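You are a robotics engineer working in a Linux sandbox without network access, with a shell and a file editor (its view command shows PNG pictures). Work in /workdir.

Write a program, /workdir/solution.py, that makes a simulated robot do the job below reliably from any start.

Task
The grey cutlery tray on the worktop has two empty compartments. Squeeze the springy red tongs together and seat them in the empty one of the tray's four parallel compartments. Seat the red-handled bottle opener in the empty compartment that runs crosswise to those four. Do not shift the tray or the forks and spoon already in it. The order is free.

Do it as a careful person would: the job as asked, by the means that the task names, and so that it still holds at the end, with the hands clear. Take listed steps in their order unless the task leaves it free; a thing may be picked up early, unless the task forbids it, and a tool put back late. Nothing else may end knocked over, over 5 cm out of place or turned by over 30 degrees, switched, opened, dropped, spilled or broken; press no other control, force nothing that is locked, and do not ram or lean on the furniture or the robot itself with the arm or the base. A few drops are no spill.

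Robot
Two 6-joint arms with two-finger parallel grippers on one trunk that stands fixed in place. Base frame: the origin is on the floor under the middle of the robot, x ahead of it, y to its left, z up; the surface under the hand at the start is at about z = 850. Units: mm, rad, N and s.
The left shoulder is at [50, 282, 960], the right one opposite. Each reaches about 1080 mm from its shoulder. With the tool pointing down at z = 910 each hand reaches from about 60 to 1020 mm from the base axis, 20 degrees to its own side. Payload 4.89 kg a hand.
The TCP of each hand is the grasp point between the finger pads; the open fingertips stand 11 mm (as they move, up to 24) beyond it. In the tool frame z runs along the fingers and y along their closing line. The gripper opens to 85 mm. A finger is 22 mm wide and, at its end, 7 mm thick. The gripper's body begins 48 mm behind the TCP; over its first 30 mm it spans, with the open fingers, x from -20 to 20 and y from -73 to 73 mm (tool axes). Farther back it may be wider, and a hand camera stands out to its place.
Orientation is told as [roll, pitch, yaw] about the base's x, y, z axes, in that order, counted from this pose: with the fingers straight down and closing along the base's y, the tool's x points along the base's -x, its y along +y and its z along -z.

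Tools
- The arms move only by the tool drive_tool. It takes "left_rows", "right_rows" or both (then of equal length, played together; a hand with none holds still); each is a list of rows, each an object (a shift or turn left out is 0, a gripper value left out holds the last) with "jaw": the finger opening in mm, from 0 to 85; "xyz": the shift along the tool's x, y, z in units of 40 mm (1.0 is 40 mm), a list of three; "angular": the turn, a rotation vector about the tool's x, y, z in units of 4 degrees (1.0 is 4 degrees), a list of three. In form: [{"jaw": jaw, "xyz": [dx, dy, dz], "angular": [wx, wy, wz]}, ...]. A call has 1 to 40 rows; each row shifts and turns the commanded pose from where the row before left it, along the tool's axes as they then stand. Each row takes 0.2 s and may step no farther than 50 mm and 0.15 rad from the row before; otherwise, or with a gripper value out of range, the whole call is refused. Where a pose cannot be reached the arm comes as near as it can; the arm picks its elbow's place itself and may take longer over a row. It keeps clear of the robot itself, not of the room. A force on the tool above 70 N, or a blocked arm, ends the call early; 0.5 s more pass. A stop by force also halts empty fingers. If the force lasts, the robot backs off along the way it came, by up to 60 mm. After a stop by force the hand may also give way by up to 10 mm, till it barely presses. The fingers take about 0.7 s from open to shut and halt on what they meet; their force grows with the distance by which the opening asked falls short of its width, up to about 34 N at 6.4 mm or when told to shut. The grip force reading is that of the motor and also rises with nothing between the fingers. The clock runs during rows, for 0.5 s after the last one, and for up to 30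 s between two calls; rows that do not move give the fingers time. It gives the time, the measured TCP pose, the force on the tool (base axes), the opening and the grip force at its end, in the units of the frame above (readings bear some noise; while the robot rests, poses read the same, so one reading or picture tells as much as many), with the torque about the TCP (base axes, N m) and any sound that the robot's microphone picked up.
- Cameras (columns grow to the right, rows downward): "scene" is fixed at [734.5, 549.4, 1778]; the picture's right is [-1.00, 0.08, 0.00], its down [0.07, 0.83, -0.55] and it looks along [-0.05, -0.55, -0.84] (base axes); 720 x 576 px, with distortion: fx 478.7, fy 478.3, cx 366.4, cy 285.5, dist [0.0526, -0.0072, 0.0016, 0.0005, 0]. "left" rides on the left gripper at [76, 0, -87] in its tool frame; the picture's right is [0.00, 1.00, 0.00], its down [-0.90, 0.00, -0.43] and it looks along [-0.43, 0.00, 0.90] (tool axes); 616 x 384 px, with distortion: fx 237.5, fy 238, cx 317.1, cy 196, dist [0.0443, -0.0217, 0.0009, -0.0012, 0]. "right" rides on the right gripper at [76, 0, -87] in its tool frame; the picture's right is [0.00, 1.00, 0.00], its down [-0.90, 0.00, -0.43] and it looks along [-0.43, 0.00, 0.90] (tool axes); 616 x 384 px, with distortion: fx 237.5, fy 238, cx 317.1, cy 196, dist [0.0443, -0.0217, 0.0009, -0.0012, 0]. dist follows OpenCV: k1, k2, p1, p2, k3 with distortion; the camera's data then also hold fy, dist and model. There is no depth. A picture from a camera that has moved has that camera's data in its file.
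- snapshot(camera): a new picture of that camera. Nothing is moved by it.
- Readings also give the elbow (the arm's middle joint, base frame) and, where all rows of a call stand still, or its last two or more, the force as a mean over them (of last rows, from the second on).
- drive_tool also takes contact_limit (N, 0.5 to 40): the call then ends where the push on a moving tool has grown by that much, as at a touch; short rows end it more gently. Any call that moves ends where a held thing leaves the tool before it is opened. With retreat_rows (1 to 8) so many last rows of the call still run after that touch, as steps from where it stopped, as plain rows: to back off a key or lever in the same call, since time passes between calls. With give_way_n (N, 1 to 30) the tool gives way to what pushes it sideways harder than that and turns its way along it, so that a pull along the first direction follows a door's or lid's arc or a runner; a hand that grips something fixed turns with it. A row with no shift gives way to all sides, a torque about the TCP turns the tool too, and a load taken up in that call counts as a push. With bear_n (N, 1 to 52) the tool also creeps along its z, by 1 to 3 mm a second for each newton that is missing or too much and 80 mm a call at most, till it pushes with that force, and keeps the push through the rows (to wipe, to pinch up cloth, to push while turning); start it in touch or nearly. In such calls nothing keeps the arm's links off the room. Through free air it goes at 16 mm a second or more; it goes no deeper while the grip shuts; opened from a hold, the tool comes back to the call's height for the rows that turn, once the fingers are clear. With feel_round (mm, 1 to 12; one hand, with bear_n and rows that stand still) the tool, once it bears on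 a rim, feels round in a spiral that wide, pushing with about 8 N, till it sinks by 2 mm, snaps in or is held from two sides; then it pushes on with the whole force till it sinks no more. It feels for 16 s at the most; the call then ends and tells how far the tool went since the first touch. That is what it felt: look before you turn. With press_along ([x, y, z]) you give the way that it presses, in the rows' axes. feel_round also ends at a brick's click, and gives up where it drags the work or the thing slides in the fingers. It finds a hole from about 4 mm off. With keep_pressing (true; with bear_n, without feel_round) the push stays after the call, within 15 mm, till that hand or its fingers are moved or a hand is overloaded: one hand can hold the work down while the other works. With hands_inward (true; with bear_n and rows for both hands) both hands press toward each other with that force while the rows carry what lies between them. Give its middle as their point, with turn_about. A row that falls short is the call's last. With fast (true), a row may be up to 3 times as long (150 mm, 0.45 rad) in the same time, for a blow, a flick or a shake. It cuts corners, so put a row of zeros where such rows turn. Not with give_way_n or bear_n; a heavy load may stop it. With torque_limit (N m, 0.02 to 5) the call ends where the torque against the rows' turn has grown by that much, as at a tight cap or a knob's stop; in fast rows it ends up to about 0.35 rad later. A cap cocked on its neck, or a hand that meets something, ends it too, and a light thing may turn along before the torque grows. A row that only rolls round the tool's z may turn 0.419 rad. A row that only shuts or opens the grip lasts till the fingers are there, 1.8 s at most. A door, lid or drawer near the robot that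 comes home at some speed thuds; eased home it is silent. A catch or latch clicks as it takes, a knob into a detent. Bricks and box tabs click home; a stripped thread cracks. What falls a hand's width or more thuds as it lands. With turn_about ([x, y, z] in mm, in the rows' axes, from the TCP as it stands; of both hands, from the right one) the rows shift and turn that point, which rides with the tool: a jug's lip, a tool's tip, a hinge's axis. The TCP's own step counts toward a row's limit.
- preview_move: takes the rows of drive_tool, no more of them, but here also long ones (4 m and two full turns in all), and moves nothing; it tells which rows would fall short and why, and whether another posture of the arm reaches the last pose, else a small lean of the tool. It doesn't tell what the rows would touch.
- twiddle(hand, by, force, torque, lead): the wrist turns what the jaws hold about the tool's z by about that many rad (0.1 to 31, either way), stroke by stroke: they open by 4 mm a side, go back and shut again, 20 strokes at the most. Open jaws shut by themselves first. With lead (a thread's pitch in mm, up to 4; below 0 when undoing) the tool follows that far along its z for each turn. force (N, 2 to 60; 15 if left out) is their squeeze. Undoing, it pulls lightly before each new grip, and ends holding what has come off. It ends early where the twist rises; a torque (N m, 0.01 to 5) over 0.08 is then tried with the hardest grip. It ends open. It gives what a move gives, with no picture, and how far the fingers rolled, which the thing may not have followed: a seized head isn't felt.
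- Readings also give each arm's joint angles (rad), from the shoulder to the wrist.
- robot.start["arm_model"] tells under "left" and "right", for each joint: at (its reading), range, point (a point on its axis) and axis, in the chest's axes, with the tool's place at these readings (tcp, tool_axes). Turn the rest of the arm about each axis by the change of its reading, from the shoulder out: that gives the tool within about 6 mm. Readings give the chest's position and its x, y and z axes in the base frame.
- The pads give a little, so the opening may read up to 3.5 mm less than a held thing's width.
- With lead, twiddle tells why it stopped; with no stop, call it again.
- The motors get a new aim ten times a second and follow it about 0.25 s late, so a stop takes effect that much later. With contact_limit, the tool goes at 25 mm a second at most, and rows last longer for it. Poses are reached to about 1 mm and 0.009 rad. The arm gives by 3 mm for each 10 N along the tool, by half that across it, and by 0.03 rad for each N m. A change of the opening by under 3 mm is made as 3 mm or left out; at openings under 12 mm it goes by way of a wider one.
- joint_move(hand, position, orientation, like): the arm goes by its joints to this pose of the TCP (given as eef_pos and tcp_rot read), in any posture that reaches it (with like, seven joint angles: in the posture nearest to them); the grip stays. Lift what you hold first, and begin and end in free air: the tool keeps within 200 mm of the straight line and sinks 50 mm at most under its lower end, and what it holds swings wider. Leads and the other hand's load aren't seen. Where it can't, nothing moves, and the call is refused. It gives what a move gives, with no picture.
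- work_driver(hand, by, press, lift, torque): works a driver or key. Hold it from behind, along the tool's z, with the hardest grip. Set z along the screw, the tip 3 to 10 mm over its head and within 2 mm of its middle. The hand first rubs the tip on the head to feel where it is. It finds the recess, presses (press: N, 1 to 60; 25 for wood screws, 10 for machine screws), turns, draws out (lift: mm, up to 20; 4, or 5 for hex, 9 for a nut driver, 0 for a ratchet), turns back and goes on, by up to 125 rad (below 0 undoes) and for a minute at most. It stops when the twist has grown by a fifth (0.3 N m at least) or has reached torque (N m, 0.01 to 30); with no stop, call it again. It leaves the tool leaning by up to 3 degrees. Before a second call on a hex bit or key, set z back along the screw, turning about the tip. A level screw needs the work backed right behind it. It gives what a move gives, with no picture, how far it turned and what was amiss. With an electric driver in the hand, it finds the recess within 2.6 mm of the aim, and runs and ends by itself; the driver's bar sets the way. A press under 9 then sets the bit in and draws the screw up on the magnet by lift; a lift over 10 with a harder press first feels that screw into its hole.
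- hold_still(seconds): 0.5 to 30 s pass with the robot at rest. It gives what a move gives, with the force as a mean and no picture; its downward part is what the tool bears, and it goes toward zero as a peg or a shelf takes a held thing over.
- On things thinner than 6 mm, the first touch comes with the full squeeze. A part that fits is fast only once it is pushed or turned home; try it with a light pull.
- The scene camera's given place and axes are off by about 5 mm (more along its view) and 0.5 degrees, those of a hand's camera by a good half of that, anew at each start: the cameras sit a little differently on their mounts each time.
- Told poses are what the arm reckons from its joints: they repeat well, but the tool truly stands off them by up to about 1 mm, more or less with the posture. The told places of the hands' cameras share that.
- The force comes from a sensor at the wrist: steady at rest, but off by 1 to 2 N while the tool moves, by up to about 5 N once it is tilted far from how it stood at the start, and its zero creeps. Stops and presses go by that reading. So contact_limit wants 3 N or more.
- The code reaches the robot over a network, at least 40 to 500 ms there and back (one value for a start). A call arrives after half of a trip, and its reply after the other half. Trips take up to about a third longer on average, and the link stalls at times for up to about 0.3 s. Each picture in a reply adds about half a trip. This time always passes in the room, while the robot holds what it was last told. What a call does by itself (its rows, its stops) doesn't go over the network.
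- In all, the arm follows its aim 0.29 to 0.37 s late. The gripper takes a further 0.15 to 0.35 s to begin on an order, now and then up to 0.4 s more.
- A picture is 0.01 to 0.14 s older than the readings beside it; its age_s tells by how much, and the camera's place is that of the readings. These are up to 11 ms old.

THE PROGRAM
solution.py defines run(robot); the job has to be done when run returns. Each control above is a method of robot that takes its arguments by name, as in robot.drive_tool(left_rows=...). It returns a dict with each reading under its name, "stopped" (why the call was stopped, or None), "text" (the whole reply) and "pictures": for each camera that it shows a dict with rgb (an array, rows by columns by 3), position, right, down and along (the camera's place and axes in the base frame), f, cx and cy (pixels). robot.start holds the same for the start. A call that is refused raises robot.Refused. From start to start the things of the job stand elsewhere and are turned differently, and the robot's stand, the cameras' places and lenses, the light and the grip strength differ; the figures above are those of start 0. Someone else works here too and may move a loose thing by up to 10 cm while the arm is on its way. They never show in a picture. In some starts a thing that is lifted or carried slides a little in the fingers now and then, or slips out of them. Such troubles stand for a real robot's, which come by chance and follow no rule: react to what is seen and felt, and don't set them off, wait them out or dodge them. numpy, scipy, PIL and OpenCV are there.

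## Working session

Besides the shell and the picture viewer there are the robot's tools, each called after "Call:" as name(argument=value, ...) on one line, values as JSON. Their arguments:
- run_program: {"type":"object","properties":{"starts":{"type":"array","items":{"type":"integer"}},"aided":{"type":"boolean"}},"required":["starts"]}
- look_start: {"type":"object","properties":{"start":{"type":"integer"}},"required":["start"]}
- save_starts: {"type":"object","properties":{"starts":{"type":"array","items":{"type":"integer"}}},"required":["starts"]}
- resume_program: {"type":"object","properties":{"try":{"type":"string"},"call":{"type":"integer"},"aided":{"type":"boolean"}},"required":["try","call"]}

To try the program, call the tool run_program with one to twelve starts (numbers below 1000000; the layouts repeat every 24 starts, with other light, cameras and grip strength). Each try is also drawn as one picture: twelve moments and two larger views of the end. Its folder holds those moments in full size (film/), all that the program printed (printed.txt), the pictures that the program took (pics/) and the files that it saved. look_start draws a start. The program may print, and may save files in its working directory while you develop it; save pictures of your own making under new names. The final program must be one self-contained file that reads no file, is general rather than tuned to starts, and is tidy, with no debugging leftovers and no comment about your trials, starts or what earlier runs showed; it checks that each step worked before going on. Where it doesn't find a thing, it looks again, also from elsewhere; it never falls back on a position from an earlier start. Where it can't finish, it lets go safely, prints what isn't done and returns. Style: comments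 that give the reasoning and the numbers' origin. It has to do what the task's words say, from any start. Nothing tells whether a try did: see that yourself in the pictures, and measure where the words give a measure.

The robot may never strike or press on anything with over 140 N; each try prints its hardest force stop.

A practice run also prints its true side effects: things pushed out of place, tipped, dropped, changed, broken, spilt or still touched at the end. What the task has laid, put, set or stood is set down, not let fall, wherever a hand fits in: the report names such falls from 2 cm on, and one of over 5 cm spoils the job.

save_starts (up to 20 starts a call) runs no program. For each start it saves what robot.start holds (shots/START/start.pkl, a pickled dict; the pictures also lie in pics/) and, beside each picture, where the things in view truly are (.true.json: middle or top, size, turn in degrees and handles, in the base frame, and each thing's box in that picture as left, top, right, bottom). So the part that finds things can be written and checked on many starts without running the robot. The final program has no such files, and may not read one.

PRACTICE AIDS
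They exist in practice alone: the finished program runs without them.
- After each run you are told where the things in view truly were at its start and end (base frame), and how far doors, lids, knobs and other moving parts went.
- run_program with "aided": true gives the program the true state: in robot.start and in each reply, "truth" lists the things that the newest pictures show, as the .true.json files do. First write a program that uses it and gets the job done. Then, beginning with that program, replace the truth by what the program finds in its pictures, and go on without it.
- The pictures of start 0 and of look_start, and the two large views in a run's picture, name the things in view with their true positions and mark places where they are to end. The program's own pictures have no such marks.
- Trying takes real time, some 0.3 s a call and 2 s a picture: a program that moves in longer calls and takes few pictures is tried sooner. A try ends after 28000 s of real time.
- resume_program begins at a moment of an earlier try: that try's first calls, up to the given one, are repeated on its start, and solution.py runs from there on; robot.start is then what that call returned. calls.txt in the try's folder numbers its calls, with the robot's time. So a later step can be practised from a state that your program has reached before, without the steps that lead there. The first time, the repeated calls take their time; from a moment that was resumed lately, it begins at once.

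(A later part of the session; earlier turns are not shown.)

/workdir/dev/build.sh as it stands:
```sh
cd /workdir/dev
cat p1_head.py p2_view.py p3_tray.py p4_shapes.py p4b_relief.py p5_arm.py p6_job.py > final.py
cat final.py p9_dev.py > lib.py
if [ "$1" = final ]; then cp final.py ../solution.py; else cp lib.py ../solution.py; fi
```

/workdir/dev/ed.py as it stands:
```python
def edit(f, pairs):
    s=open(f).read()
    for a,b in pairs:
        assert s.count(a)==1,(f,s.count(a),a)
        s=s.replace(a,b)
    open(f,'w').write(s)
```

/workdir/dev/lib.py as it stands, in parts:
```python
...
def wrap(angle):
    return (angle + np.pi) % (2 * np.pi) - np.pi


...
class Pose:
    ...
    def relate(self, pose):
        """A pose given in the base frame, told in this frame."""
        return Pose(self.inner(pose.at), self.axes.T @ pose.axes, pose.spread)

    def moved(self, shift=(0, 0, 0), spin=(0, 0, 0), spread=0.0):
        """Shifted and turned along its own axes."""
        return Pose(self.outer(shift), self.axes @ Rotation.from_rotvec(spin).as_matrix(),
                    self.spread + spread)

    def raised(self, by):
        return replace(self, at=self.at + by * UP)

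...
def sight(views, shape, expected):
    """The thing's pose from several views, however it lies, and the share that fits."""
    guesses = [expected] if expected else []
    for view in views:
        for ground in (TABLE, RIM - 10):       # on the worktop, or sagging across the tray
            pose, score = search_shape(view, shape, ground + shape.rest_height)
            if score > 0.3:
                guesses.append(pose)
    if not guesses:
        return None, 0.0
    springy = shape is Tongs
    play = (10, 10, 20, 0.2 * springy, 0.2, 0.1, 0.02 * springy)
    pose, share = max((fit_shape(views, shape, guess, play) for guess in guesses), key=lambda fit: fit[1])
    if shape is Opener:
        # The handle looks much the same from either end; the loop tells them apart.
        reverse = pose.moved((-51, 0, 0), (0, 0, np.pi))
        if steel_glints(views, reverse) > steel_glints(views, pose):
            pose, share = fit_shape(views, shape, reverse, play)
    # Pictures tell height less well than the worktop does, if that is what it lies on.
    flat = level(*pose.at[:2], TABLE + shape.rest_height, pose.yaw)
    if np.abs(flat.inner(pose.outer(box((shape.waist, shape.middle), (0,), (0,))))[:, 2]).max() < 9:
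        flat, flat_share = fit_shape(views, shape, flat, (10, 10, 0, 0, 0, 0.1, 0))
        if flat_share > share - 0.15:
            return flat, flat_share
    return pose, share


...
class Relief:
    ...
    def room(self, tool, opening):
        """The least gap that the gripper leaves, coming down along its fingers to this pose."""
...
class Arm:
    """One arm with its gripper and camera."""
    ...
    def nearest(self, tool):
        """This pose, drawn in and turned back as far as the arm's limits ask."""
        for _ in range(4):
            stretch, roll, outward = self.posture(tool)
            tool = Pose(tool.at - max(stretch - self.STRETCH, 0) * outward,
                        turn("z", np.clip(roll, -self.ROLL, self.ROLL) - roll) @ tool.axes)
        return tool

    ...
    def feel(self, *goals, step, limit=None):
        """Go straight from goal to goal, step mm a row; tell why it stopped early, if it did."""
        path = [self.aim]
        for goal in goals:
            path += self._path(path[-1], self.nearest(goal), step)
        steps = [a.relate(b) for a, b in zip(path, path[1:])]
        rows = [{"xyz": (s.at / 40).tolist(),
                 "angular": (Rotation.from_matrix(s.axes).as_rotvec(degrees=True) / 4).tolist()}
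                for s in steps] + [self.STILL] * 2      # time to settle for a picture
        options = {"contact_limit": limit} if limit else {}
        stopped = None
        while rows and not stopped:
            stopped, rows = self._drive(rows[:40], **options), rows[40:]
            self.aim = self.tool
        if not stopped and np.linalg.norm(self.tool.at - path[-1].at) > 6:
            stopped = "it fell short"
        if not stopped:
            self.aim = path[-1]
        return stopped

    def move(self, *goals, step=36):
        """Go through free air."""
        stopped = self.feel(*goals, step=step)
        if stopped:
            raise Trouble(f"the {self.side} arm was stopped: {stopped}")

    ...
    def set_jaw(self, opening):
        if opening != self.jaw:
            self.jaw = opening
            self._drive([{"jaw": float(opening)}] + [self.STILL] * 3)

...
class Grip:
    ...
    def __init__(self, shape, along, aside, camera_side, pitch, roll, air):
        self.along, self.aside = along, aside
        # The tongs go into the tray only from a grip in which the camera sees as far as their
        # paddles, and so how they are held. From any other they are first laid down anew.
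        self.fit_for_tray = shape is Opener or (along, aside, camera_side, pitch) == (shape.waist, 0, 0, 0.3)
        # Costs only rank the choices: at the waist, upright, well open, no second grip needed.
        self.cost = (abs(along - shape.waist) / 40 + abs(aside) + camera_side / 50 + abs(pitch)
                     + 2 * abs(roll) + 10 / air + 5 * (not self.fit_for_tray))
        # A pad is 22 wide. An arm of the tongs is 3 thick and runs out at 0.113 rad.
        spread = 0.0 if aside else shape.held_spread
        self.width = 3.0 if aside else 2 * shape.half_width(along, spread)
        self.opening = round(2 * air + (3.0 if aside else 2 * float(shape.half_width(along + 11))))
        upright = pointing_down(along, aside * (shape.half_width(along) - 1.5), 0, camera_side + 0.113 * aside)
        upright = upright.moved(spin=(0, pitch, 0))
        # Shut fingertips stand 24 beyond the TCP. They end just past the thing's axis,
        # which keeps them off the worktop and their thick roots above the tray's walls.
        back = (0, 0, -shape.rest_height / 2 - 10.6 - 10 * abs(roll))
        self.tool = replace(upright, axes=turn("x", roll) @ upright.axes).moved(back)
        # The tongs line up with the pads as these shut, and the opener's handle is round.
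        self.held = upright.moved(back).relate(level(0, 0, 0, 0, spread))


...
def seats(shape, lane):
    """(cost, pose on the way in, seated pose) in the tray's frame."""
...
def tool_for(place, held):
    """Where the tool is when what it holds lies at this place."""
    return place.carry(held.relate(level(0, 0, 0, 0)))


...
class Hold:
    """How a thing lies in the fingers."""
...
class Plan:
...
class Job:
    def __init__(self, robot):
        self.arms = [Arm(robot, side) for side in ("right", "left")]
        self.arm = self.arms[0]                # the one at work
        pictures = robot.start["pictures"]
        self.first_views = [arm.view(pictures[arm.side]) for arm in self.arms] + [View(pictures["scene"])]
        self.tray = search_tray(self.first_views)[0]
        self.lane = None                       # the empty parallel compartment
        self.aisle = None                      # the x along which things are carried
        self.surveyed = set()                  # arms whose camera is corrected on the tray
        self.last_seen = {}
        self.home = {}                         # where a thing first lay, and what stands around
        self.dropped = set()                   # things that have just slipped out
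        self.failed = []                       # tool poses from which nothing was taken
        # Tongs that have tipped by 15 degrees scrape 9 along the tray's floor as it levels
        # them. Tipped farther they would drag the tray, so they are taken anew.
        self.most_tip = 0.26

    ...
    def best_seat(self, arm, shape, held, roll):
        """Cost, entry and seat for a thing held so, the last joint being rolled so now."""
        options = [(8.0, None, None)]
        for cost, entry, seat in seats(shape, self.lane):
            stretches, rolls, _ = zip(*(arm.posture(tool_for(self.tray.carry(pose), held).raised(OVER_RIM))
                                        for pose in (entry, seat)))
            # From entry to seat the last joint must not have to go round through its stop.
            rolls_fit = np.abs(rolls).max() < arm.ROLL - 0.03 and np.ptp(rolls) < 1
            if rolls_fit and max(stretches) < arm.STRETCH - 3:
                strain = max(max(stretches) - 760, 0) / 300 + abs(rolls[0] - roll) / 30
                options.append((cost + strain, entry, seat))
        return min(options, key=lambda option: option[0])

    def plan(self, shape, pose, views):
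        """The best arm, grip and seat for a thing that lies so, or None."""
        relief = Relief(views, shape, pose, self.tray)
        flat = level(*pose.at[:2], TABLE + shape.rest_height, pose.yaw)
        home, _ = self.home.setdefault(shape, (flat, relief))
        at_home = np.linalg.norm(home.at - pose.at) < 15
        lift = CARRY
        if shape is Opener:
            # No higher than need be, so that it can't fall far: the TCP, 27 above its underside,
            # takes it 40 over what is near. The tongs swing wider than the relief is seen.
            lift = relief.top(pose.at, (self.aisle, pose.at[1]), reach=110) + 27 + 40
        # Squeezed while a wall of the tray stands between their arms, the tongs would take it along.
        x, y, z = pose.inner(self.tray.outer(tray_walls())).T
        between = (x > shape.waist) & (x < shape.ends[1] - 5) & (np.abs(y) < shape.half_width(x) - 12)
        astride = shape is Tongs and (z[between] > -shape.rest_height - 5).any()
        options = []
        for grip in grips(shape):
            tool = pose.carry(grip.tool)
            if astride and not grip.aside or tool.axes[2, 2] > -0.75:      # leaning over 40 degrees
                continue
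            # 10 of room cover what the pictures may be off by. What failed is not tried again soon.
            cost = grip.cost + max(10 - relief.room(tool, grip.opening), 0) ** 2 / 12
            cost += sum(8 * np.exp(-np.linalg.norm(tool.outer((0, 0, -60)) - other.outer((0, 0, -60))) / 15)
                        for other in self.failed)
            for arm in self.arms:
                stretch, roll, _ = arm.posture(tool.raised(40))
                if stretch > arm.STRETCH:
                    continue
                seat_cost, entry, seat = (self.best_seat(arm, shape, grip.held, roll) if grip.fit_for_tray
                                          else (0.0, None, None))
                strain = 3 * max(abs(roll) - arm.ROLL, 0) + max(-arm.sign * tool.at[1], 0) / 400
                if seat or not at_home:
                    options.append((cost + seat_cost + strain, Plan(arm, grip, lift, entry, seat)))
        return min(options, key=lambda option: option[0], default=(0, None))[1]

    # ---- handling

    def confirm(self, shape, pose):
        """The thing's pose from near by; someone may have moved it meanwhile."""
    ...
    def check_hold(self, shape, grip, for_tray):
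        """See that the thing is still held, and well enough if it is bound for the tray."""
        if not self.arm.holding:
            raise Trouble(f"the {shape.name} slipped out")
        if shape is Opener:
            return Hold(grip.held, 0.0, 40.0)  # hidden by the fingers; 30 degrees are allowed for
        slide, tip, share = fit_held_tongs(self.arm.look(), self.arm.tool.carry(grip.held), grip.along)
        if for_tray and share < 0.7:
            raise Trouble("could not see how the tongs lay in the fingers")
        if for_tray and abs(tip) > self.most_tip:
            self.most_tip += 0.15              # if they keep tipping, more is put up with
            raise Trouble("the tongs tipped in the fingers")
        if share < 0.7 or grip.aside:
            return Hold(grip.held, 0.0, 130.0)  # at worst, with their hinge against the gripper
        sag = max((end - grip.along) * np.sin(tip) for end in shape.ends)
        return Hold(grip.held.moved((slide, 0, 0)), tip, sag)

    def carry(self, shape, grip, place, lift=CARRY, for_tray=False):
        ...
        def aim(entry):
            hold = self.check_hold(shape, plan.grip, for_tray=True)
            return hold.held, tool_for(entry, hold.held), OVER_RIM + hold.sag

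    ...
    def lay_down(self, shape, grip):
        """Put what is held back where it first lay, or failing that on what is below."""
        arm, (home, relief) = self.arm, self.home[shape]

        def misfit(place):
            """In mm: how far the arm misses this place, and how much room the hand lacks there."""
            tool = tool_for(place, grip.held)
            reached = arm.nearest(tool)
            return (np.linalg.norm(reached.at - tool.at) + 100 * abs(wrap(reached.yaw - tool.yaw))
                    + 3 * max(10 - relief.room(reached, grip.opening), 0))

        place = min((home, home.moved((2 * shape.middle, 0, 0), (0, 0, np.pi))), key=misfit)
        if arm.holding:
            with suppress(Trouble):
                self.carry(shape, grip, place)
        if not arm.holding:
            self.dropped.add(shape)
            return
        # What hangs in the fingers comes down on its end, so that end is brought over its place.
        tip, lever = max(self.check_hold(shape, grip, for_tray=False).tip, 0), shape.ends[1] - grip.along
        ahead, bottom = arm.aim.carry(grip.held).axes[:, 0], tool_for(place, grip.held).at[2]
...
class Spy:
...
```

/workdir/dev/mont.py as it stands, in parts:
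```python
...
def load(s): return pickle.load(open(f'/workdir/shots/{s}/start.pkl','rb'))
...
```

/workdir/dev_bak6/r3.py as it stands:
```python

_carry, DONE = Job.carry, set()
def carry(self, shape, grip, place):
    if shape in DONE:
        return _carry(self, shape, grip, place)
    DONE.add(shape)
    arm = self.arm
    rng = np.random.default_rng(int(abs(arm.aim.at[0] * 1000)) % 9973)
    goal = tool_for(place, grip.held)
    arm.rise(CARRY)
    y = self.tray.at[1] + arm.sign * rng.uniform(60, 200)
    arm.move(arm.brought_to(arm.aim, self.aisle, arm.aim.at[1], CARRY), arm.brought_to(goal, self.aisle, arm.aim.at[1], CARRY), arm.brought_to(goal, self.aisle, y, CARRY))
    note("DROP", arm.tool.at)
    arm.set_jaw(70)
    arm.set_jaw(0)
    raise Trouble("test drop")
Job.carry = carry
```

```bash
cd /workdir/dev; grep -B2 -A2 "fell short" ../runs/024_start102/notes.txt ../runs/031_start114/notes.txt ../runs/038_start139/notes.txt | cut -c9-150; python3 - <<'E'
import pickle,re
for r,n in (('039_start0',102),('039_start1',65)):
    L=pickle.load(open(f'../runs/{r}/log.pkl','rb'))
    for c in L:
        if c[0]=='call' and c[1]==n: print([l for l in c[3]['text'].split('\n') if not re.match(r'(left|right)_|chest',l)], [k for k in c[3] if not re.match(r'(left|right)_|chest',k)])
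E
```

```text
024_start102/notes.txt-62 t158 jaw 0 20.30 35.00 [0.6 -0.9 1.3]
024_start102/notes.txt-66 t168 tray 1 True [710.2 -70.0] -90.23 None
024_start102/notes.txt:69 t182 stop 9 [846.5 -57.3 883.0] it fell short [-0.9 -0.6 7.9]
024_start102/notes.txt-69 t182 lowered dz 1.88 [710.2 -70.0] -90.23
024_start102/notes.txt-70 t184 jaw 29 28.30 0.00 [2.7 -1.0 3.3]
024_start102/notes.txt:72 t190 stop None [813.6 -44.0 1074.5] it fell short [0.3 -0.7 0.2]
024_start102/notes.txt-80 t204 sight bot [848.2 -73.3 861.5][0.0 0.0 -91.5] 0.97 
024_start102/notes.txt-80 t204 tray 3 True [709.6 -69.9] -90.21 None

031_start114/notes.txt-62 t164 jaw 0 20.30 31.40 [-0.6 0.5 0.6]
031_start114/notes.txt-67 t183 tray 1 True [708.6 -71.8] -89.79 None
031_start114/notes.txt:70 t197 stop 9 [849.0 -55.5 883.5] it fell short [-1.1 2.5 7.5]
031_start114/notes.txt-70 t197 lowered dz 2.38 [708.6 -71.8] -89.79
031_start114/notes.txt-71 t199 jaw 29 28.90 0.00 [2.1 1.2 1.9]

038_start139/notes.txt-63 t176 jaw 0 20.90 33.70 [0.200 -0.200 0.500]
038_start139/notes.txt-67 t184 tray 1 True [773.0 -2.7] 99.82 None
038_start139/notes.txt:70 t198 stop 9 [636.9 -15.7 883.6] it fell short [-1.2 0.1 8.6]
038_start139/notes.txt-70 t198 lowered dz 1.75 [773.0 -2.7] 99.82
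038_start139/notes.txt-71 t200 jaw 29 29.30 0.10 [0.000 0.000 0.400]
['t: 264.7', "right joints allow a turn about the tool's z of: [5.236, -0.698]"] ['stopped', 'text', 't', "right joints allow a turn about the tool's z of", 'truth']
['t: 177.7', "left joints allow a turn about the tool's z of: [2.618, -3.491]"] ['stopped', 'text', 't', "left joints allow a turn about the tool's z of", 'truth']
```

```bash
cd /workdir/dev; python3 - <<'E'
import pickle,glob,numpy as np
res=[]
for r in sorted(glob.glob('../runs/03[68]_*')):
    L=[c for c in pickle.load(open(r+'/log.pkl','rb')) if c[0]=='call' and c[2]=='drive_tool']
    for z,a,b in zip(L,L[1:],L[2:]):
        for s in ('left','right'):
            p0,p,q=(np.array(c[3][s+'_eef_pos']) for c in (z,a,b))
            if np.linalg.norm(p-p0)>5 and np.linalg.norm(p-q)<4 and p[2]>950:
                dr=np.array(a[3][s+'_tcp_rot'])-b[3][s+'_tcp_rot']
                res.append((np.linalg.norm(p-q),np.abs((dr+np.pi)%(2*np.pi)-np.pi).max()))
res=np.array(res);print(len(res),np.percentile(res,[50,90,99,100],axis=0).T)
# how far orbit stations end from z=1120 and upright
e=[]
for r in sorted(glob.glob('../runs/03[68]_*')):
    L=[c for c in pickle.load(open(r+'/log.pkl','rb')) if c[0]=='call' and c[2]=='drive_tool']
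    for s in ('left','right'):
        v=[(c[3][s+'_eef_pos'][2]-1120,*c[3][s+'_tcp_rot'][:2]) for c in L if abs(c[3][s+'_eef_pos'][2]-1120)<4.5]
        v=np.array(v); e.append(np.r_[np.abs(v[:,0]).max(),np.abs(v[:,1:]).max()*1000])
print(np.round(e,1).T)
E
```

```text
317 [[0.2236068  0.54772256 1.02877507 3.41320963]
 [1.497      1.501      1.505      2.129     ]]
[[ 1.8  0.6  1.5  1.7  1.4  1.1  0.6  1.1  1.1  0.5  1.3  1.   0.6  1.
   1.3  1.1  1.6  0.9  1.2  0.9  1.   1.8  1.3  0.8  2.1  0.8  1.5  0.5
   0.6  1.   0.5  0.6  0.9  0.9  0.8  1.2  2.   0.8  0.6  0.9  1.   1.6
   0.8  0.8  1.   0.9  1.4  2.7]
 [ 5.   5.   5.   4.   5.   7.   5.   5.   7.   4.   7.   5.   5.   5.
   6.   5.   4.   6.   6.   5.   5.  12.   5.   4.   7.   5.   5.   4.
   5.   6.   5.   5.   5.   5.   4.   5.   5.   5.   5.   3.   5.   5.
   4.   4.   4.   4.   5.   7. ]]
```

```bash
cd /workdir/dev; python3 - <<'E'
from ed import edit
edit('p5_arm.py',[
('''        if not stopped and np.linalg.norm(self.tool.at - path[-1].at) > 6:
            stopped = "it fell short"
        if not stopped:
            self.aim = path[-1]
        return stopped
''','''        miss = path[-1].relate(self.tool)
        off, askew = np.linalg.norm(miss.at), Rotation.from_matrix(miss.axes).magnitude()
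        if not stopped and off > 15:
            stopped = "it fell short"
        # A stop leaves the commanded pose a little off the measured one. That shows in free
        # air as more than the arm's own 1 mm and 0.009 rad, and the reading is then taken.
        if not stopped and (limit or off < 2 and askew < 0.009):
            self.aim = path[-1]
        return stopped
''')])
edit('p6_job.py',[
('''        if shape is Opener:
            return Hold(grip.held, 0.0, 40.0)  # hidden by the fingers; 30 degrees are allowed for
''','''        # Unseen, the opener may hang by 30 degrees, the tongs till their hinge meets the gripper.
        unseen = Hold(grip.held, 0.0, 40.0 if shape is Opener else 130.0)
        if shape is Opener or grip.aside:
            return unseen
'''),
('''        if share < 0.7 or grip.aside:
            return Hold(grip.held, 0.0, 130.0)  # at worst, with their hinge against the gripper
        sag = max((end - grip.along) * np.sin(tip) for end in shape.ends)
        return Hold(grip.held.moved((slide, 0, 0)), tip, sag)
''','''        sag = max((end - grip.along) * np.sin(tip) for end in shape.ends)
        return unseen if share < 0.7 else Hold(grip.held.moved((slide, 0, 0)), tip, sag)
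'''),
('''        arm, (home, relief) = self.arm, self.home[shape]

        def misfit(place):
            """In mm: how far the arm misses this place, and how much room the hand lacks there."""
            tool = tool_for(place, grip.held)
            reached = arm.nearest(tool)
            return (np.linalg.norm(reached.at - tool.at) + 100 * abs(wrap(reached.yaw - tool.yaw))
                    + 3 * max(10 - relief.room(reached, grip.opening), 0))

        place = min((home, home.moved((2 * shape.middle, 0, 0), (0, 0, np.pi))), key=misfit)
''','''        arm = self.arm
        _, place = self.best_return(arm, shape, grip)
'''),
('''    def plan(self, shape, pose, views):
''','''    def best_return(self, arm, shape, grip):
        """Cost and pose for laying a thing where it first lay, either way round."""
        (home, relief), options = self.home[shape], []
        for place in (home, home.moved((2 * shape.middle, 0, 0), (0, 0, np.pi))):
            tool = tool_for(place, grip.held)
            reached = arm.nearest(tool)
            miss = np.linalg.norm(reached.at - tool.at) + 100 * abs(wrap(reached.yaw - tool.yaw))
            options.append((miss / 10 + max(10 - relief.room(reached, grip.opening), 0) / 3, place))
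        return min(options, key=lambda option: option[0])

    def plan(self, shape, pose, views):
'''),
('''        options = [(8.0, None, None)]
        for cost, entry, seat in seats(shape, self.lane):
''','''        options = []
        for cost, entry, seat in seats(shape, self.lane):
'''),
('''                options.append((cost + strain, entry, seat))
        return min(options, key=lambda option: option[0])
''','''                options.append((cost + strain, entry, seat))
        return min(options, key=lambda option: option[0], default=None)
'''),
('''        """Cost, entry and seat for a thing held so, the last joint being rolled so now."""''',
 '''        """Cost, entry and seat for a thing held so, the last joint being rolled so now; or None."""'''),
('''                seat_cost, entry, seat = (self.best_seat(arm, shape, grip.held, roll) if grip.fit_for_tray
                                          else (0.0, None, None))
                strain = 3 * max(abs(roll) - arm.ROLL, 0) + max(-arm.sign * tool.at[1], 0) / 400
                if seat or not at_home:
                    options.append((cost + seat_cost + strain, Plan(arm, grip, lift, entry, seat)))
''','''                strain = 3 * max(abs(roll) - arm.ROLL, 0) + max(-arm.sign * tool.at[1], 0) / 400
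                seating = grip.fit_for_tray and self.best_seat(arm, shape, grip.held, roll)
                if seating:
                    options.append((cost + strain + seating[0], Plan(arm, grip, lift, *seating[1:])))
                elif not at_home:              # a second grip will be needed
                    detour = 5 + self.best_return(arm, shape, grip)[0]
                    options.append((cost + strain + detour, Plan(arm, grip, lift)))
'''),
('''        # Costs only rank the choices: at the waist, upright, well open, no second grip needed.
        self.cost = (abs(along - shape.waist) / 40 + abs(aside) + camera_side / 50 + abs(pitch)
                     + 2 * abs(roll) + 10 / air + 5 * (not self.fit_for_tray))
''','''        # Costs only rank the choices: at the waist, upright and well open is best.
        self.cost = (abs(along - shape.waist) / 40 + abs(aside) + camera_side / 50 + abs(pitch)
                     + 2 * abs(roll) + 10 / air)
'''),
])
E
sh build.sh
cat > r6.py <<'E'

def run(robot):
    robot = Spy(robot)
    arm = Arm(robot, "left"); arm.jaw = 0
    def tell(tag):
        t = [t for t in robot.snapshot(camera="left")["truth"] if t["name"] == "bottle opener"]
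        print(tag, arm.tool.at, arm.opening, [(x["centre"], x["yaw"], x["tilt"]) for x in t])
        return t[0]["tilt"]
    t0 = tell("shut")
    start = arm.aim
    def rolled(a): return start.moved((0, 0, 16.4)).moved(spin=(a, 0, 0)).moved((0, 0, -16.4))
    arm.move(start.raised(8), rolled(0.1).raised(8), step=4)
    a = 0.31 * (1 if tell("probe") > t0 else -1)
    arm.move(rolled(a).raised(8), step=4); tell("rolled")
    arm.feel(rolled(a).raised(-1), step=1, limit=3)
    arm.set_jaw(37); tell("open")
    arm.move(arm.aim.moved((0, 0, -80)), step=10); tell("end")
E
cat lib.py r6.py > ../solution.py
```

```text
(no output)
```

Call:
resume_program(try="036_start124", call=97, aided=true)

```text
start 124: the program ran to its end; ended at 262 s after 10 calls; force stops 0; side effects: bottle opener tipped; bottle opener was dropped, not set down; picture: runs/040_start124/film.png
truly, at the start (base frame, mm): tongs middle [566.0, -392.0, 865.0], turned -55.0 degrees; cutlery tray top [738.0, -79.0, 854.0], turned -8.0 degrees; bottle opener middle [639.0, 488.0, 862.0], turned -7.0 degrees; cutlery tray top [662.0, 105.0, 854.0], turned -8.0 degrees; tumbler middle [765.0, -290.0, 896.0], turned -90.0 degrees; fork middle [615.0, -79.0, 865.0], turned 82.0 degrees; fork middle [521.0, -59.0, 865.0], turned 82.0 degrees; cereal bowl middle [810.0, 320.0, 884.0], turned -90.0 degrees; fork middle [552.0, -41.0, 865.0], turned 82.0 degrees; spoon middle [668.0, -80.0, 863.0], turned 84.0 degrees; cutlery tray middle [642.0, -31.0, 875.0], turned -8.0 degrees; fork middle [592.0, -39.0, 865.0], turned 82.0 degrees; mug middle [775.0, -460.0, 897.0], turned -110.0 degrees; sponge middle [780.0, 480.0, 866.0]; toaster cancel button middle [875.0, -290.0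, 888.0], slid to -0.0 (shut 0.0, open 2.0); toaster browning dial middle [871.0, -350.0, 888.0], turned to 100.0 degrees (shut 0.0, open 250.0)
truly, at the end (base frame, mm): tongs middle [749.0, -81.0, 869.0], turned -103.0 degrees; cutlery tray top [738.0, -79.0, 854.0], turned -8.0 degrees; bottle opener middle [681.0, 436.0, 857.0], turned -1.0 degrees; cutlery tray top [662.0, 105.0, 854.0], turned -8.0 degrees; sponge middle [780.0, 480.0, 866.0]; cereal bowl middle [810.0, 320.0, 884.0], turned -90.0 degrees; slice of bread middle [759.0, 710.0, 863.0]; side plate middle [760.0, 710.0, 860.0], turned -90.0 degrees; sink plug middle [910.0, 530.0, 863.0], turned -90.0 degrees; top left drawer middle [692.0, 378.0, 689.0], slid to 0.0 (shut 0.0, open 400.0); dish brush middle [935.0, 340.0, 870.0], turned -87.0 degrees; mug middle [775.0, -460.0, 897.0], turned -110.0 degrees; mug middle [780.0, -640.0, 897.0], turned -75.0 degrees; tumbler middle [765.0, -290.0, 896.0], turned -90.0 degrees
truly, parts that move: toaster cancel button slides from 0 (shut) to 2 (open) mm: -0 at the start, -0 to -0 on the way, -0 at the end; toaster browning dial turns from 0 (shut) to 250 (open) degrees: 100 at the start, 100 to 100 on the way, 100 at the end; top left drawer slides from 0 (shut) to 400 (open) mm: 0 at the start, 0 to 0 on the way, 0 at the end; middle left drawer slides from 0 (shut) to 400 (open) mm: 0 at the start, 0 to 0 on the way, 0 at the end
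shut [631.4 465.7 892.4] 0.0 [([681.0, 436.0, 857.0], -1.0, 161)]
probe [629.8 464.8 900.4] 0.0 [([681.0, 436.0, 857.0], -1.0, 161)]
rolled [635.6 468.8 899.9] 0.0 [([681.0, 436.0, 857.0], -1.0, 161)]
open [635.8 468.4 890.4] 36.8 [([681.0, 436.0, 857.0], -1.0, 161)]
end [656.7 479.7 966.5] 36.8 [([681.0, 436.0, 857.0], -1.0, 161)]
```

```bash
cd /workdir/dev; ls; cat build.sh; sh build.sh; wc -l final.py; awk 'length>110' final.py | head; cat r3.py
```

```text
base.py
brief.py
build.sh
calls.py
calls2.py
cam.py
common.py
corr3.npy
ed.py
final.py
lib.py
lib2.py
list.py
m0.png
m1.png
m2.png
mont.py
mount3.npy
old_p4.py
old_p5.py
old_p6.py
old_p9.py
p1_head.py
p2_view.py
p3_tray.py
p4_shapes.py
p4b_relief.py
p5_arm.py
p6_job.py
p9_dev.py
r1.py
r2.py
r3.py
r4.py
r5.py
r6.py
summ.py
t1.py
t10.py
t11.py
t12.py
t13.py
t14.py
t15.py
t16.py
t17.py
t18.py
t19.py
t2.py
t20.py
t21.py
t22.py
t3.py
t30.py
t31.py
t32.py
t33.py
t4.py
t5.py
t6.py
t7.py
t8.py
t9.py
tile.py
x1.py
x2.py
x3.py
cd /workdir/dev
cat p1_head.py p2_view.py p3_tray.py p4_shapes.py p4b_relief.py p5_arm.py p6_job.py > final.py
cat final.py p9_dev.py > lib.py
if [ "$1" = final ]; then cp final.py ../solution.py; else cp lib.py ../solution.py; fi
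1275 final.py
        upright = pointing_down(along, aside * (shape.half_width(along) - 1.5), 0, camera_side + 0.113 * aside)

_carry, DONE = Job.carry, set(SKIP) if "SKIP" in globals() else set()
def carry(self, shape, grip, place, lift=CARRY, for_tray=False):
    if shape in DONE:
        return _carry(self, shape, grip, place, lift, for_tray)
    DONE.add(shape)
    arm = self.arm
    rng = np.random.default_rng(int(abs(arm.aim.at[0] * 1000)) % 9973)
    _carry(self, shape, grip, place.moved((rng.uniform(-90, -20), rng.uniform(-70, 70), 0), (0, 0, rng.uniform(-.1, .1))), lift, for_tray)
    arm.move(arm.aim.raised(-rng.uniform(0, 60)))
    note("DROP", arm.tool.at)
    arm.set_jaw(70)
    arm.set_jaw(0)
    raise Trouble("test drop")
Job.carry = carry
def _run(robot):
    job = Job(robot)
    print(job.seat(Tongs))
```

```bash
cd /workdir/dev; cat p1_head.py p2_view.py p3_tray.py
```

```text
"""Seat the tongs and the bottle opener in the cutlery tray.

Units are mm, rad and N; places are in the base frame unless said otherwise.
"""
from contextlib import suppress
from dataclasses import dataclass, replace
from itertools import product

import cv2
import numpy as np
from scipy.ndimage import gaussian_filter1d, map_coordinates, uniform_filter1d
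from scipy.optimize import least_squares
from scipy.spatial import KDTree
from scipy.spatial.transform import Rotation

TABLE = 850.0                      # worktop height, from the robot's description
UP = np.array([0.0, 0.0, 1.0])

# The tray's measures, taken from close pictures. Its frame has the origin in the middle,
# and y along the four parallel compartments, toward the crosswise one.
TRAY_HALF = (138.6, 173.7)         # outline of the rim
RIM, DIVIDER_TOP, FLOOR = TABLE + 50, TABLE + 46.2, TABLE + 4
LANE_PITCH = 68.0                  # dividers stand at x = -68, 0 and 68
CROSS_DIVIDER = 105.0
LANE_ENDS = (-170.0, 104.0)        # inner length of a parallel compartment: 274
CROSS_MIDDLE, CROSS_LENGTH = 138.0, 270.0


class Trouble(Exception):
    """A step did not work; the message says what was seen or felt."""


class NotFound(Trouble):
    """Something was looked for everywhere, in vain."""


def heading(angle):
    """Level unit vector at this angle from the base's x."""
    return np.array([np.cos(angle), np.sin(angle), 0.0])


def wrap(angle):
    return (angle + np.pi) % (2 * np.pi) - np.pi


def turn(axis, angle):
    return Rotation.from_euler(axis, angle).as_matrix()


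def box(xs, ys, zs):
    return np.array([(x, y, z) for x in xs for y in ys for z in zs], float)


@dataclass(frozen=True)
class Pose:
    """A frame: its origin and its axes (as columns). Spread is the tongs' opening."""
    at: np.ndarray
    axes: np.ndarray
    spread: float = 0.0

    def outer(self, points):
        return np.asarray(points, float) @ self.axes.T + self.at

    def inner(self, points):
        return (np.asarray(points, float) - self.at) @ self.axes

    def carry(self, pose):
        """A pose given in this frame, told in the base frame."""
        return Pose(self.outer(pose.at), self.axes @ pose.axes, pose.spread)

    def relate(self, pose):
        """A pose given in the base frame, told in this frame."""
        return Pose(self.inner(pose.at), self.axes.T @ pose.axes, pose.spread)

    def moved(self, shift=(0, 0, 0), spin=(0, 0, 0), spread=0.0):
        """Shifted and turned along its own axes."""
        return Pose(self.outer(shift), self.axes @ Rotation.from_rotvec(spin).as_matrix(),
                    self.spread + spread)

    def raised(self, by):
        return replace(self, at=self.at + by * UP)

    @property
    def yaw(self):
        return np.arctan2(self.axes[1, 0], self.axes[0, 0])


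def level(x, y, z, yaw, spread=0.0):
    return Pose(np.array([x, y, z], float), turn("z", yaw), spread)


# ---------------------------------------------------------------- pictures

def fingertip_reach(opening):
    """How far the fingertips stand beyond the TCP: 11 open, 24 shut, on a 57 mm link."""
    return np.sqrt(57.0 ** 2 - (opening / 2 - 5) ** 2) - 32.5


def gripper_solids(opening):
    """Convex lumps, in the tool frame, that cover the gripper as its camera sees it."""
    inner, tip = opening / 2, fingertip_reach(opening)
    solids = [box((-38, 38), (-38, 38), (-80, -69))]
    for side in (-1, 1):
        pad = box((-11, 11), (inner, inner + 12), (tip - 38, tip))
        knuckle = box((-14, 14), (inner, inner + 32), (tip - 56, tip - 35))
        link = np.vstack([box((-20, 20), (inner + 1, inner + 14), (tip - 50, tip - 39)),
                          box((-20, 20), (7, 20), (-80,))])
        crank = np.vstack([box((-14, 14), (inner + 14, inner + 32), (tip - 50,)),
                           box((-14, 14), (30, 73), (-85,))])
        solids += [solid * (1, side, 1) for solid in (pad, knuckle, link, crank)]
    return solids


class View:
    """One picture with its camera. Mount is that camera's (shared) correction."""

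    def __init__(self, picture, mount=None, tool=None, opening=0.0):
        self.origin = np.array(picture["position"], float)
        self.axes = np.array([picture[k] for k in ("right", "down", "along")], float)
        self.focal = np.array([picture["f"], picture.get("fy", picture["f"])])
        self.centre = np.array([picture["cx"], picture["cy"]])
        self.dist = np.array(picture.get("dist", np.zeros(5)), float)
        self.mount = np.zeros(6) if mount is None else mount
        rgb = cv2.GaussianBlur(picture["rgb"].astype(np.float32), (0, 0), 0.6)
        self.luma, self.white = rgb.mean(axis=2), rgb.min(axis=2)
        light = np.log(self.luma + 10)
        self.detail = light - cv2.GaussianBlur(light, (0, 0), 3)
        self.clear = np.ones(self.luma.shape, np.float32)
        if tool is not None:
            self._mask_gripper(tool, opening)
        self._measure_red(rgb)

    def _mask_gripper(self, tool, opening):
        for solid in gripper_solids(opening):
            local = (tool.outer(solid) - self.eye()) @ self.axes.T
            pixels = local[:, :2] / np.maximum(local[:, 2:], 5) * self.focal + self.centre
            cv2.fillConvexPoly(self.clear, cv2.convexHull(pixels.astype(np.int32)), 0)
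        # 7 px more cover the mount's 3 mm of play at the fingers' distance.
        self.clear = cv2.erode(self.clear, np.ones((15, 15), np.uint8))

    def _measure_red(self, rgb):
        # Worktop and tray are near grey, so the pale pixels tell the colour cast.
        top = rgb.max(axis=2)
        pale = (self.white > 0.65 * top) & (self.white > 60) & (top < 250)
        if pale.sum() > 500:
            rgb = rgb / np.median(rgb[pale] / self.luma[pale][:, None], axis=0)
        r, g, b = np.moveaxis(rgb, 2, 0)
        # Wood, teapot and labels are brown or orange (green well over blue). The
        # measure is linear, so that blur leaves its edges where they are.
        self.redness = np.maximum(r - g - 1.5 * np.maximum(g - b, 0), 0).astype(np.float32)
        self.red = np.clip((self.redness / (r + 20) - 0.15) / 0.2, 0, 1).astype(np.float32)

    def eye(self, mount=None):
        mount = self.mount if mount is None else mount
        return self.origin + mount[:3] @ self.axes

    def project(self, points, mount=None):
        mount = self.mount if mount is None else mount
        axes = Rotation.from_rotvec(mount[3:]).as_matrix() @ self.axes
        local = (np.asarray(points, float) - self.eye(mount)) @ axes.T
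        depth = np.maximum(local[..., 2], 1e-3)
        x, y = np.clip(local[..., 0] / depth, -9, 9), np.clip(local[..., 1] / depth, -9, 9)
        k1, k2, p1, p2 = self.dist[:4]
        r2 = np.minimum(x * x + y * y, 2.6)    # the lens model holds to the corners only
        gain = 1 + k1 * r2 + k2 * r2 * r2
        bent = np.stack([x * gain + 2 * p1 * x * y + p2 * (r2 + 2 * x * x),
                         y * gain + p1 * (r2 + 2 * y * y) + 2 * p2 * x * y], axis=-1)
        return bent * self.focal + self.centre

    @staticmethod
    def sample(image, pixels):
        """Values at these pixels; 0 outside the picture."""
        return map_coordinates(image, [pixels[..., 1], pixels[..., 0]], order=1)

    def sees(self, pixels):
        return self.sample(self.clear, pixels) > 0.99

    def from_above(self, image, frame, xs, ys):
        """The image laid on the frame's x-y plane, indexed [x, y]."""
        grid = np.stack(np.meshgrid(xs, ys, [0.0], indexing="ij"), axis=-1)[:, :, 0]
        return cv2.remap(image, self.project(frame.outer(grid)).astype(np.float32), None,
                         cv2.INTER_LINEAR)


def profiles(view, image, pixels, normals, span):
    """The image across a line, every half pixel, averaged 1 px to both sides along it."""
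    steps = np.arange(-span, span + 0.25, 0.5)
    across = pixels[:, None] + steps[:, None] * normals[:, None]
    along = (normals[:, ::-1] * (1, -1))[:, None]
    values = np.mean([view.sample(image, across + k * along) for k in (-1, 0, 1)], axis=0)
    return steps, values, view.sees(across)


def best_peaks(steps, response, seen, span):
    """Offset and height of each row's peak, the nearer ones being preferred."""
    inner = response[:, 1:-1]
    usable = (inner >= response[:, :-2]) & (inner > response[:, 2:]) & (np.abs(steps[1:-1]) <= span)
    usable &= uniform_filter1d(seen.astype(float), 7, axis=1)[:, 1:-1] > 0.99
    k = (inner * usable / (1 + (steps[1:-1] / span) ** 2)).argmax(axis=1)
    rows = np.arange(len(k))
    before, peak, after = (response[rows, k + i] for i in range(3))
    between = 0.25 * (after - before) / np.maximum(2 * peak - before - after, 1e-6)
    return steps[k + 1] + np.clip(between, -0.25, 0.25), peak * usable[rows, k]


# ---------------------------------------------------------------- the tray

def tray_lines():
    """(from, to, is_rim): the dividers' bright tops, and the rim's outline clockwise."""
    (w, h), top = TRAY_HALF, DIVIDER_TOP
    lines = [((k * LANE_PITCH, -160, top), (k * LANE_PITCH, 95, top), False) for k in (-1, 0, 1)]
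    lines.append(((-125, CROSS_DIVIDER, top), (125, CROSS_DIVIDER, top), False))
    for s in (-1, 1):                          # stopping short of the round corners
        lines.append(((s * w, s * 158, RIM), (s * w, -s * 158, RIM), True))
        lines.append(((-s * 123, s * h, RIM), (s * 123, s * h, RIM), True))
    return [(np.array(a), np.array(b), is_rim) for a, b, is_rim in lines]


def tray_walls():
    """Points along the tops of the dividers and of the rim, which is 9 wide."""
    def dots(half):
        return np.linspace(-half, half, 120)

    walls = [box(np.arange(-1, 2) * LANE_PITCH, np.linspace(*LANE_ENDS, 100), (DIVIDER_TOP,)),
             box(dots(TRAY_HALF[0]), (CROSS_DIVIDER,), (DIVIDER_TOP,))]
    for w, h in np.add(TRAY_HALF, [[-3], [6]]):
        walls += [box((-w, w), dots(h), (RIM,)), box(dots(w), (-h, h), (RIM,))]
    return np.vstack(walls)


def search_tray(views):
    """Rough tray poses, best first: its lines are slid over the views laid flat."""
    cell, middle = 3.0, np.array([650.0, 0.0, RIM - 2])
    span = np.arange(-540, 541, cell)          # all that both arms reach
    size = len(span)
    flat = []
    for view in views:
        light = np.log(view.luma + 10)
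        ridge = cv2.morphologyEx(light, cv2.MORPH_TOPHAT, np.ones((5, 5), np.uint8))
        flat.append([view.from_above(cv2.blur(image, (2, 2), anchor=(0, 0)), level(*middle, 0), span, span)
                     for image in (light, ridge, view.clear)])
    found = []
    for degrees in range(0, 180, 2):
        spin = cv2.getRotationMatrix2D(((size - 1) / 2,) * 2, -degrees, 1.0)
        step, line = np.zeros((2, 2, size, size), np.float32), np.zeros((2, size, size), np.float32)
        for images in flat:
            light, ridge, clear = (cv2.warpAffine(i, spin, (size, size)) for i in images)
            clear = cv2.erode(clear, np.ones((5, 5), np.uint8)) > 0.99
            for axis in (0, 1):
                rise = (np.roll(light, -1, axis) - np.roll(light, 1, axis)) * clear
                thin = (ridge - np.maximum(np.roll(ridge, 2, axis), np.roll(ridge, -2, axis))) * clear
                # Capped, so that one hard edge can't stand in for all the lines.
                step[axis, 0] = np.maximum(step[axis, 0], np.clip(-rise / 0.25, 0, 1))
                step[axis, 1] = np.maximum(step[axis, 1], np.clip(rise / 0.25, 0, 1))
                line[axis] = np.maximum(line[axis], np.clip(thin / 0.08, 0, 1))
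        for flip in (1, -1):
            score = 0
            for a, b, is_rim in tray_lines():
                axis = int(a[1] == b[1])
                centre = flip * (a + b)[:2] / 2
                image = step[axis, int(centre[axis] > 0)] if is_rim else line[axis]
                mean = uniform_filter1d(image, int(np.linalg.norm(b - a) / cell), axis=1 - axis)
                score = score + np.roll(mean, tuple(-np.round(centre / cell).astype(int)), (0, 1))
            i, j = np.unravel_index(score.argmax(), score.shape)
            yaw = np.radians(degrees)
            x, y, _ = level(*middle, yaw).outer([span[i], span[j], 0])
            found.append((score[i, j], level(x, y, 0, yaw + (flip < 0) * np.pi)))
    poses = []
    for _, pose in sorted(found, key=lambda item: -item[0]):
        if all(abs(wrap(pose.yaw - other.yaw)) > 0.1 for other in poses):
            poses.append(pose)
    return poses


def match_tray(view, tray, span):
    """Points of the tray's lines, the pixels where they show, the lines' normals,
    and how many points were looked for."""
    matches, sought = [], 0
    for a, b, is_rim in tray_lines():
        outward = np.cross(UP, b - a)
        if is_rim and (tray.inner(view.eye()) - a) @ outward > 0:
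            continue                           # from outside, the wall shows below the rim
        points = np.linspace(a, b, 32)
        pixels = view.project(tray.outer(points))
        normals = np.gradient(pixels, axis=0)[:, ::-1] * (1, -1)
        normals /= np.linalg.norm(normals, axis=1, keepdims=True) + 1e-9
        aside = view.project(tray.outer(points + outward / 100)) - pixels
        normals *= np.sign((normals * aside).sum(axis=1, keepdims=True))
        steps, light, seen = profiles(view, view.luma, pixels, normals, span + 4)
        if is_rim:
            response = 2 * gaussian_filter1d(light, 1.5, axis=1, order=1)
        else:
            # A 2.5 mm top looks wider from near by; the filter's width goes with it.
            width = np.clip(1.2 * view.focal[0] / (view.eye()[2] - a[2]), 1.0, 3.0) * 2
            response = -width ** 2 * gaussian_filter1d(light, width, axis=1, order=2)
        offset, height = best_peaks(steps, response, seen, span)
        visible = view.sees(pixels)
        good = visible & (height > (0.03 if is_rim else 0.012) * light.mean(axis=1))
        sought += visible.sum()
        matches.append(np.hstack([points, pixels + offset[:, None] * normals, normals])[good])
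    matches = np.vstack(matches)
    return matches[:, :3], matches[:, 3:5], matches[:, 5:], sought


def fit_tray(views, tray, calibrate=False):
    """The tray's pose from its lines, and the share of them that fit within 1 px.

    With calibrate, the views are of one camera, and its mount is corrected too:
    seen from several sides, the tray agrees with itself only for the true mount.
    """
    mount = views[0].mount.copy() if calibrate else None
    play = np.repeat([2.0, 0.004], 3)          # how far off a hand camera is said to be
    for span in (9, 5, 3, 2):
        matches = [match_tray(view, tray, span) for view in views]
        if sum(len(points) for points, *_ in matches) < 30:
            return tray, 0.0

        def misses(x):
            pose = tray.moved((x[0], x[1], 0), (0, 0, x[2] / 200))
            trial = x[3:] * play if calibrate else None
            return np.concatenate([((view.project(pose.outer(points), trial) - pixels) * normals).sum(axis=1)
                                   for view, (points, pixels, normals, _) in zip(views, matches)])

        # Neighbouring points err alike, so all count as fewer than they are.
        first = np.r_[0, 0, 0, mount / play] if calibrate else np.zeros(3)
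        x = least_squares(lambda x: np.r_[misses(x), x[:3] / 30, x[3:] * 0.7], first,
                          loss="soft_l1", f_scale=0.5).x
        share = (np.abs(misses(x)) < 1).sum() / max(sum(m[3] for m in matches), 100)
        tray = tray.moved((x[0], x[1], 0), (0, 0, x[2] / 200))
        if calibrate:
            mount = views[0].mount[:] = x[3:] * play
    return tray, share


def find_tray(views):
    """The tray's pose and its share in views of one camera, whose mount is corrected on it.

    Turned end for end, with rim and crosswise divider swapped, the tray still meets most
    of its own lines. So the rough poses are compared only once each is fitted in full.
    """
    mount, fits = views[0].mount, []
    mount[:] = 0
    for pose in search_tray(views)[:3]:
        mount[:] = 0
        fits.append((*fit_tray(views, pose, calibrate=True), mount.copy()))
    tray, share, mount[:] = max(fits, key=lambda fit: fit[1])
    return tray, share


def lane_middle(index):
    return (index - 1.5) * LANE_PITCH


def lane_clutter(views, tray):
    """Contrast along each parallel compartment's floor; steel glints, bare plastic doesn't."""
    clutter = np.full(4, np.nan)
    for index in range(4):
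        floor = tray.moved((lane_middle(index), np.mean(LANE_ENDS), FLOOR + 8))
        xs, ys = np.arange(-16.0, 17), np.arange(-100.0, 101)
        for view in views:
            light = np.log(view.from_above(view.luma, floor, xs, ys) + 10)
            seen = view.from_above(view.clear, floor, xs, ys).min(axis=0) > 0.99
            eye = floor.inner(view.eye())
            # The 34 mm of wall must leave the floor's middle in sight.
            if seen.mean() > 0.6 and abs(eye[0]) * 34 / eye[2] < 25:
                along = np.abs(light - np.median(light[:, seen], axis=1, keepdims=True))
                detail = np.abs(along - cv2.blur(along, (15, 1)))[:, seen]
                clutter[index] = np.fmax(clutter[index], np.percentile(detail, 95))
    return clutter


def front_edge(views, tray):
    """The x at which the pale worktop begins, seen to both sides of the tray."""
    xs, ys = np.arange(-450.0, 1, 5), np.r_[-450.0:-230:5, 230:450:5]
    votes = 0
    for view in views:
        white, clear = (view.from_above(image, level(*tray.at[:2], TABLE, 0), xs, ys)
                        for image in (view.white, view.clear))
        votes += np.where(white > 0.75 * np.percentile(white, 85), 1, -1) * (clear > 0.99)
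    return tray.at[0] + xs[np.cumsum(votes.sum(axis=1)).argmin()]
```

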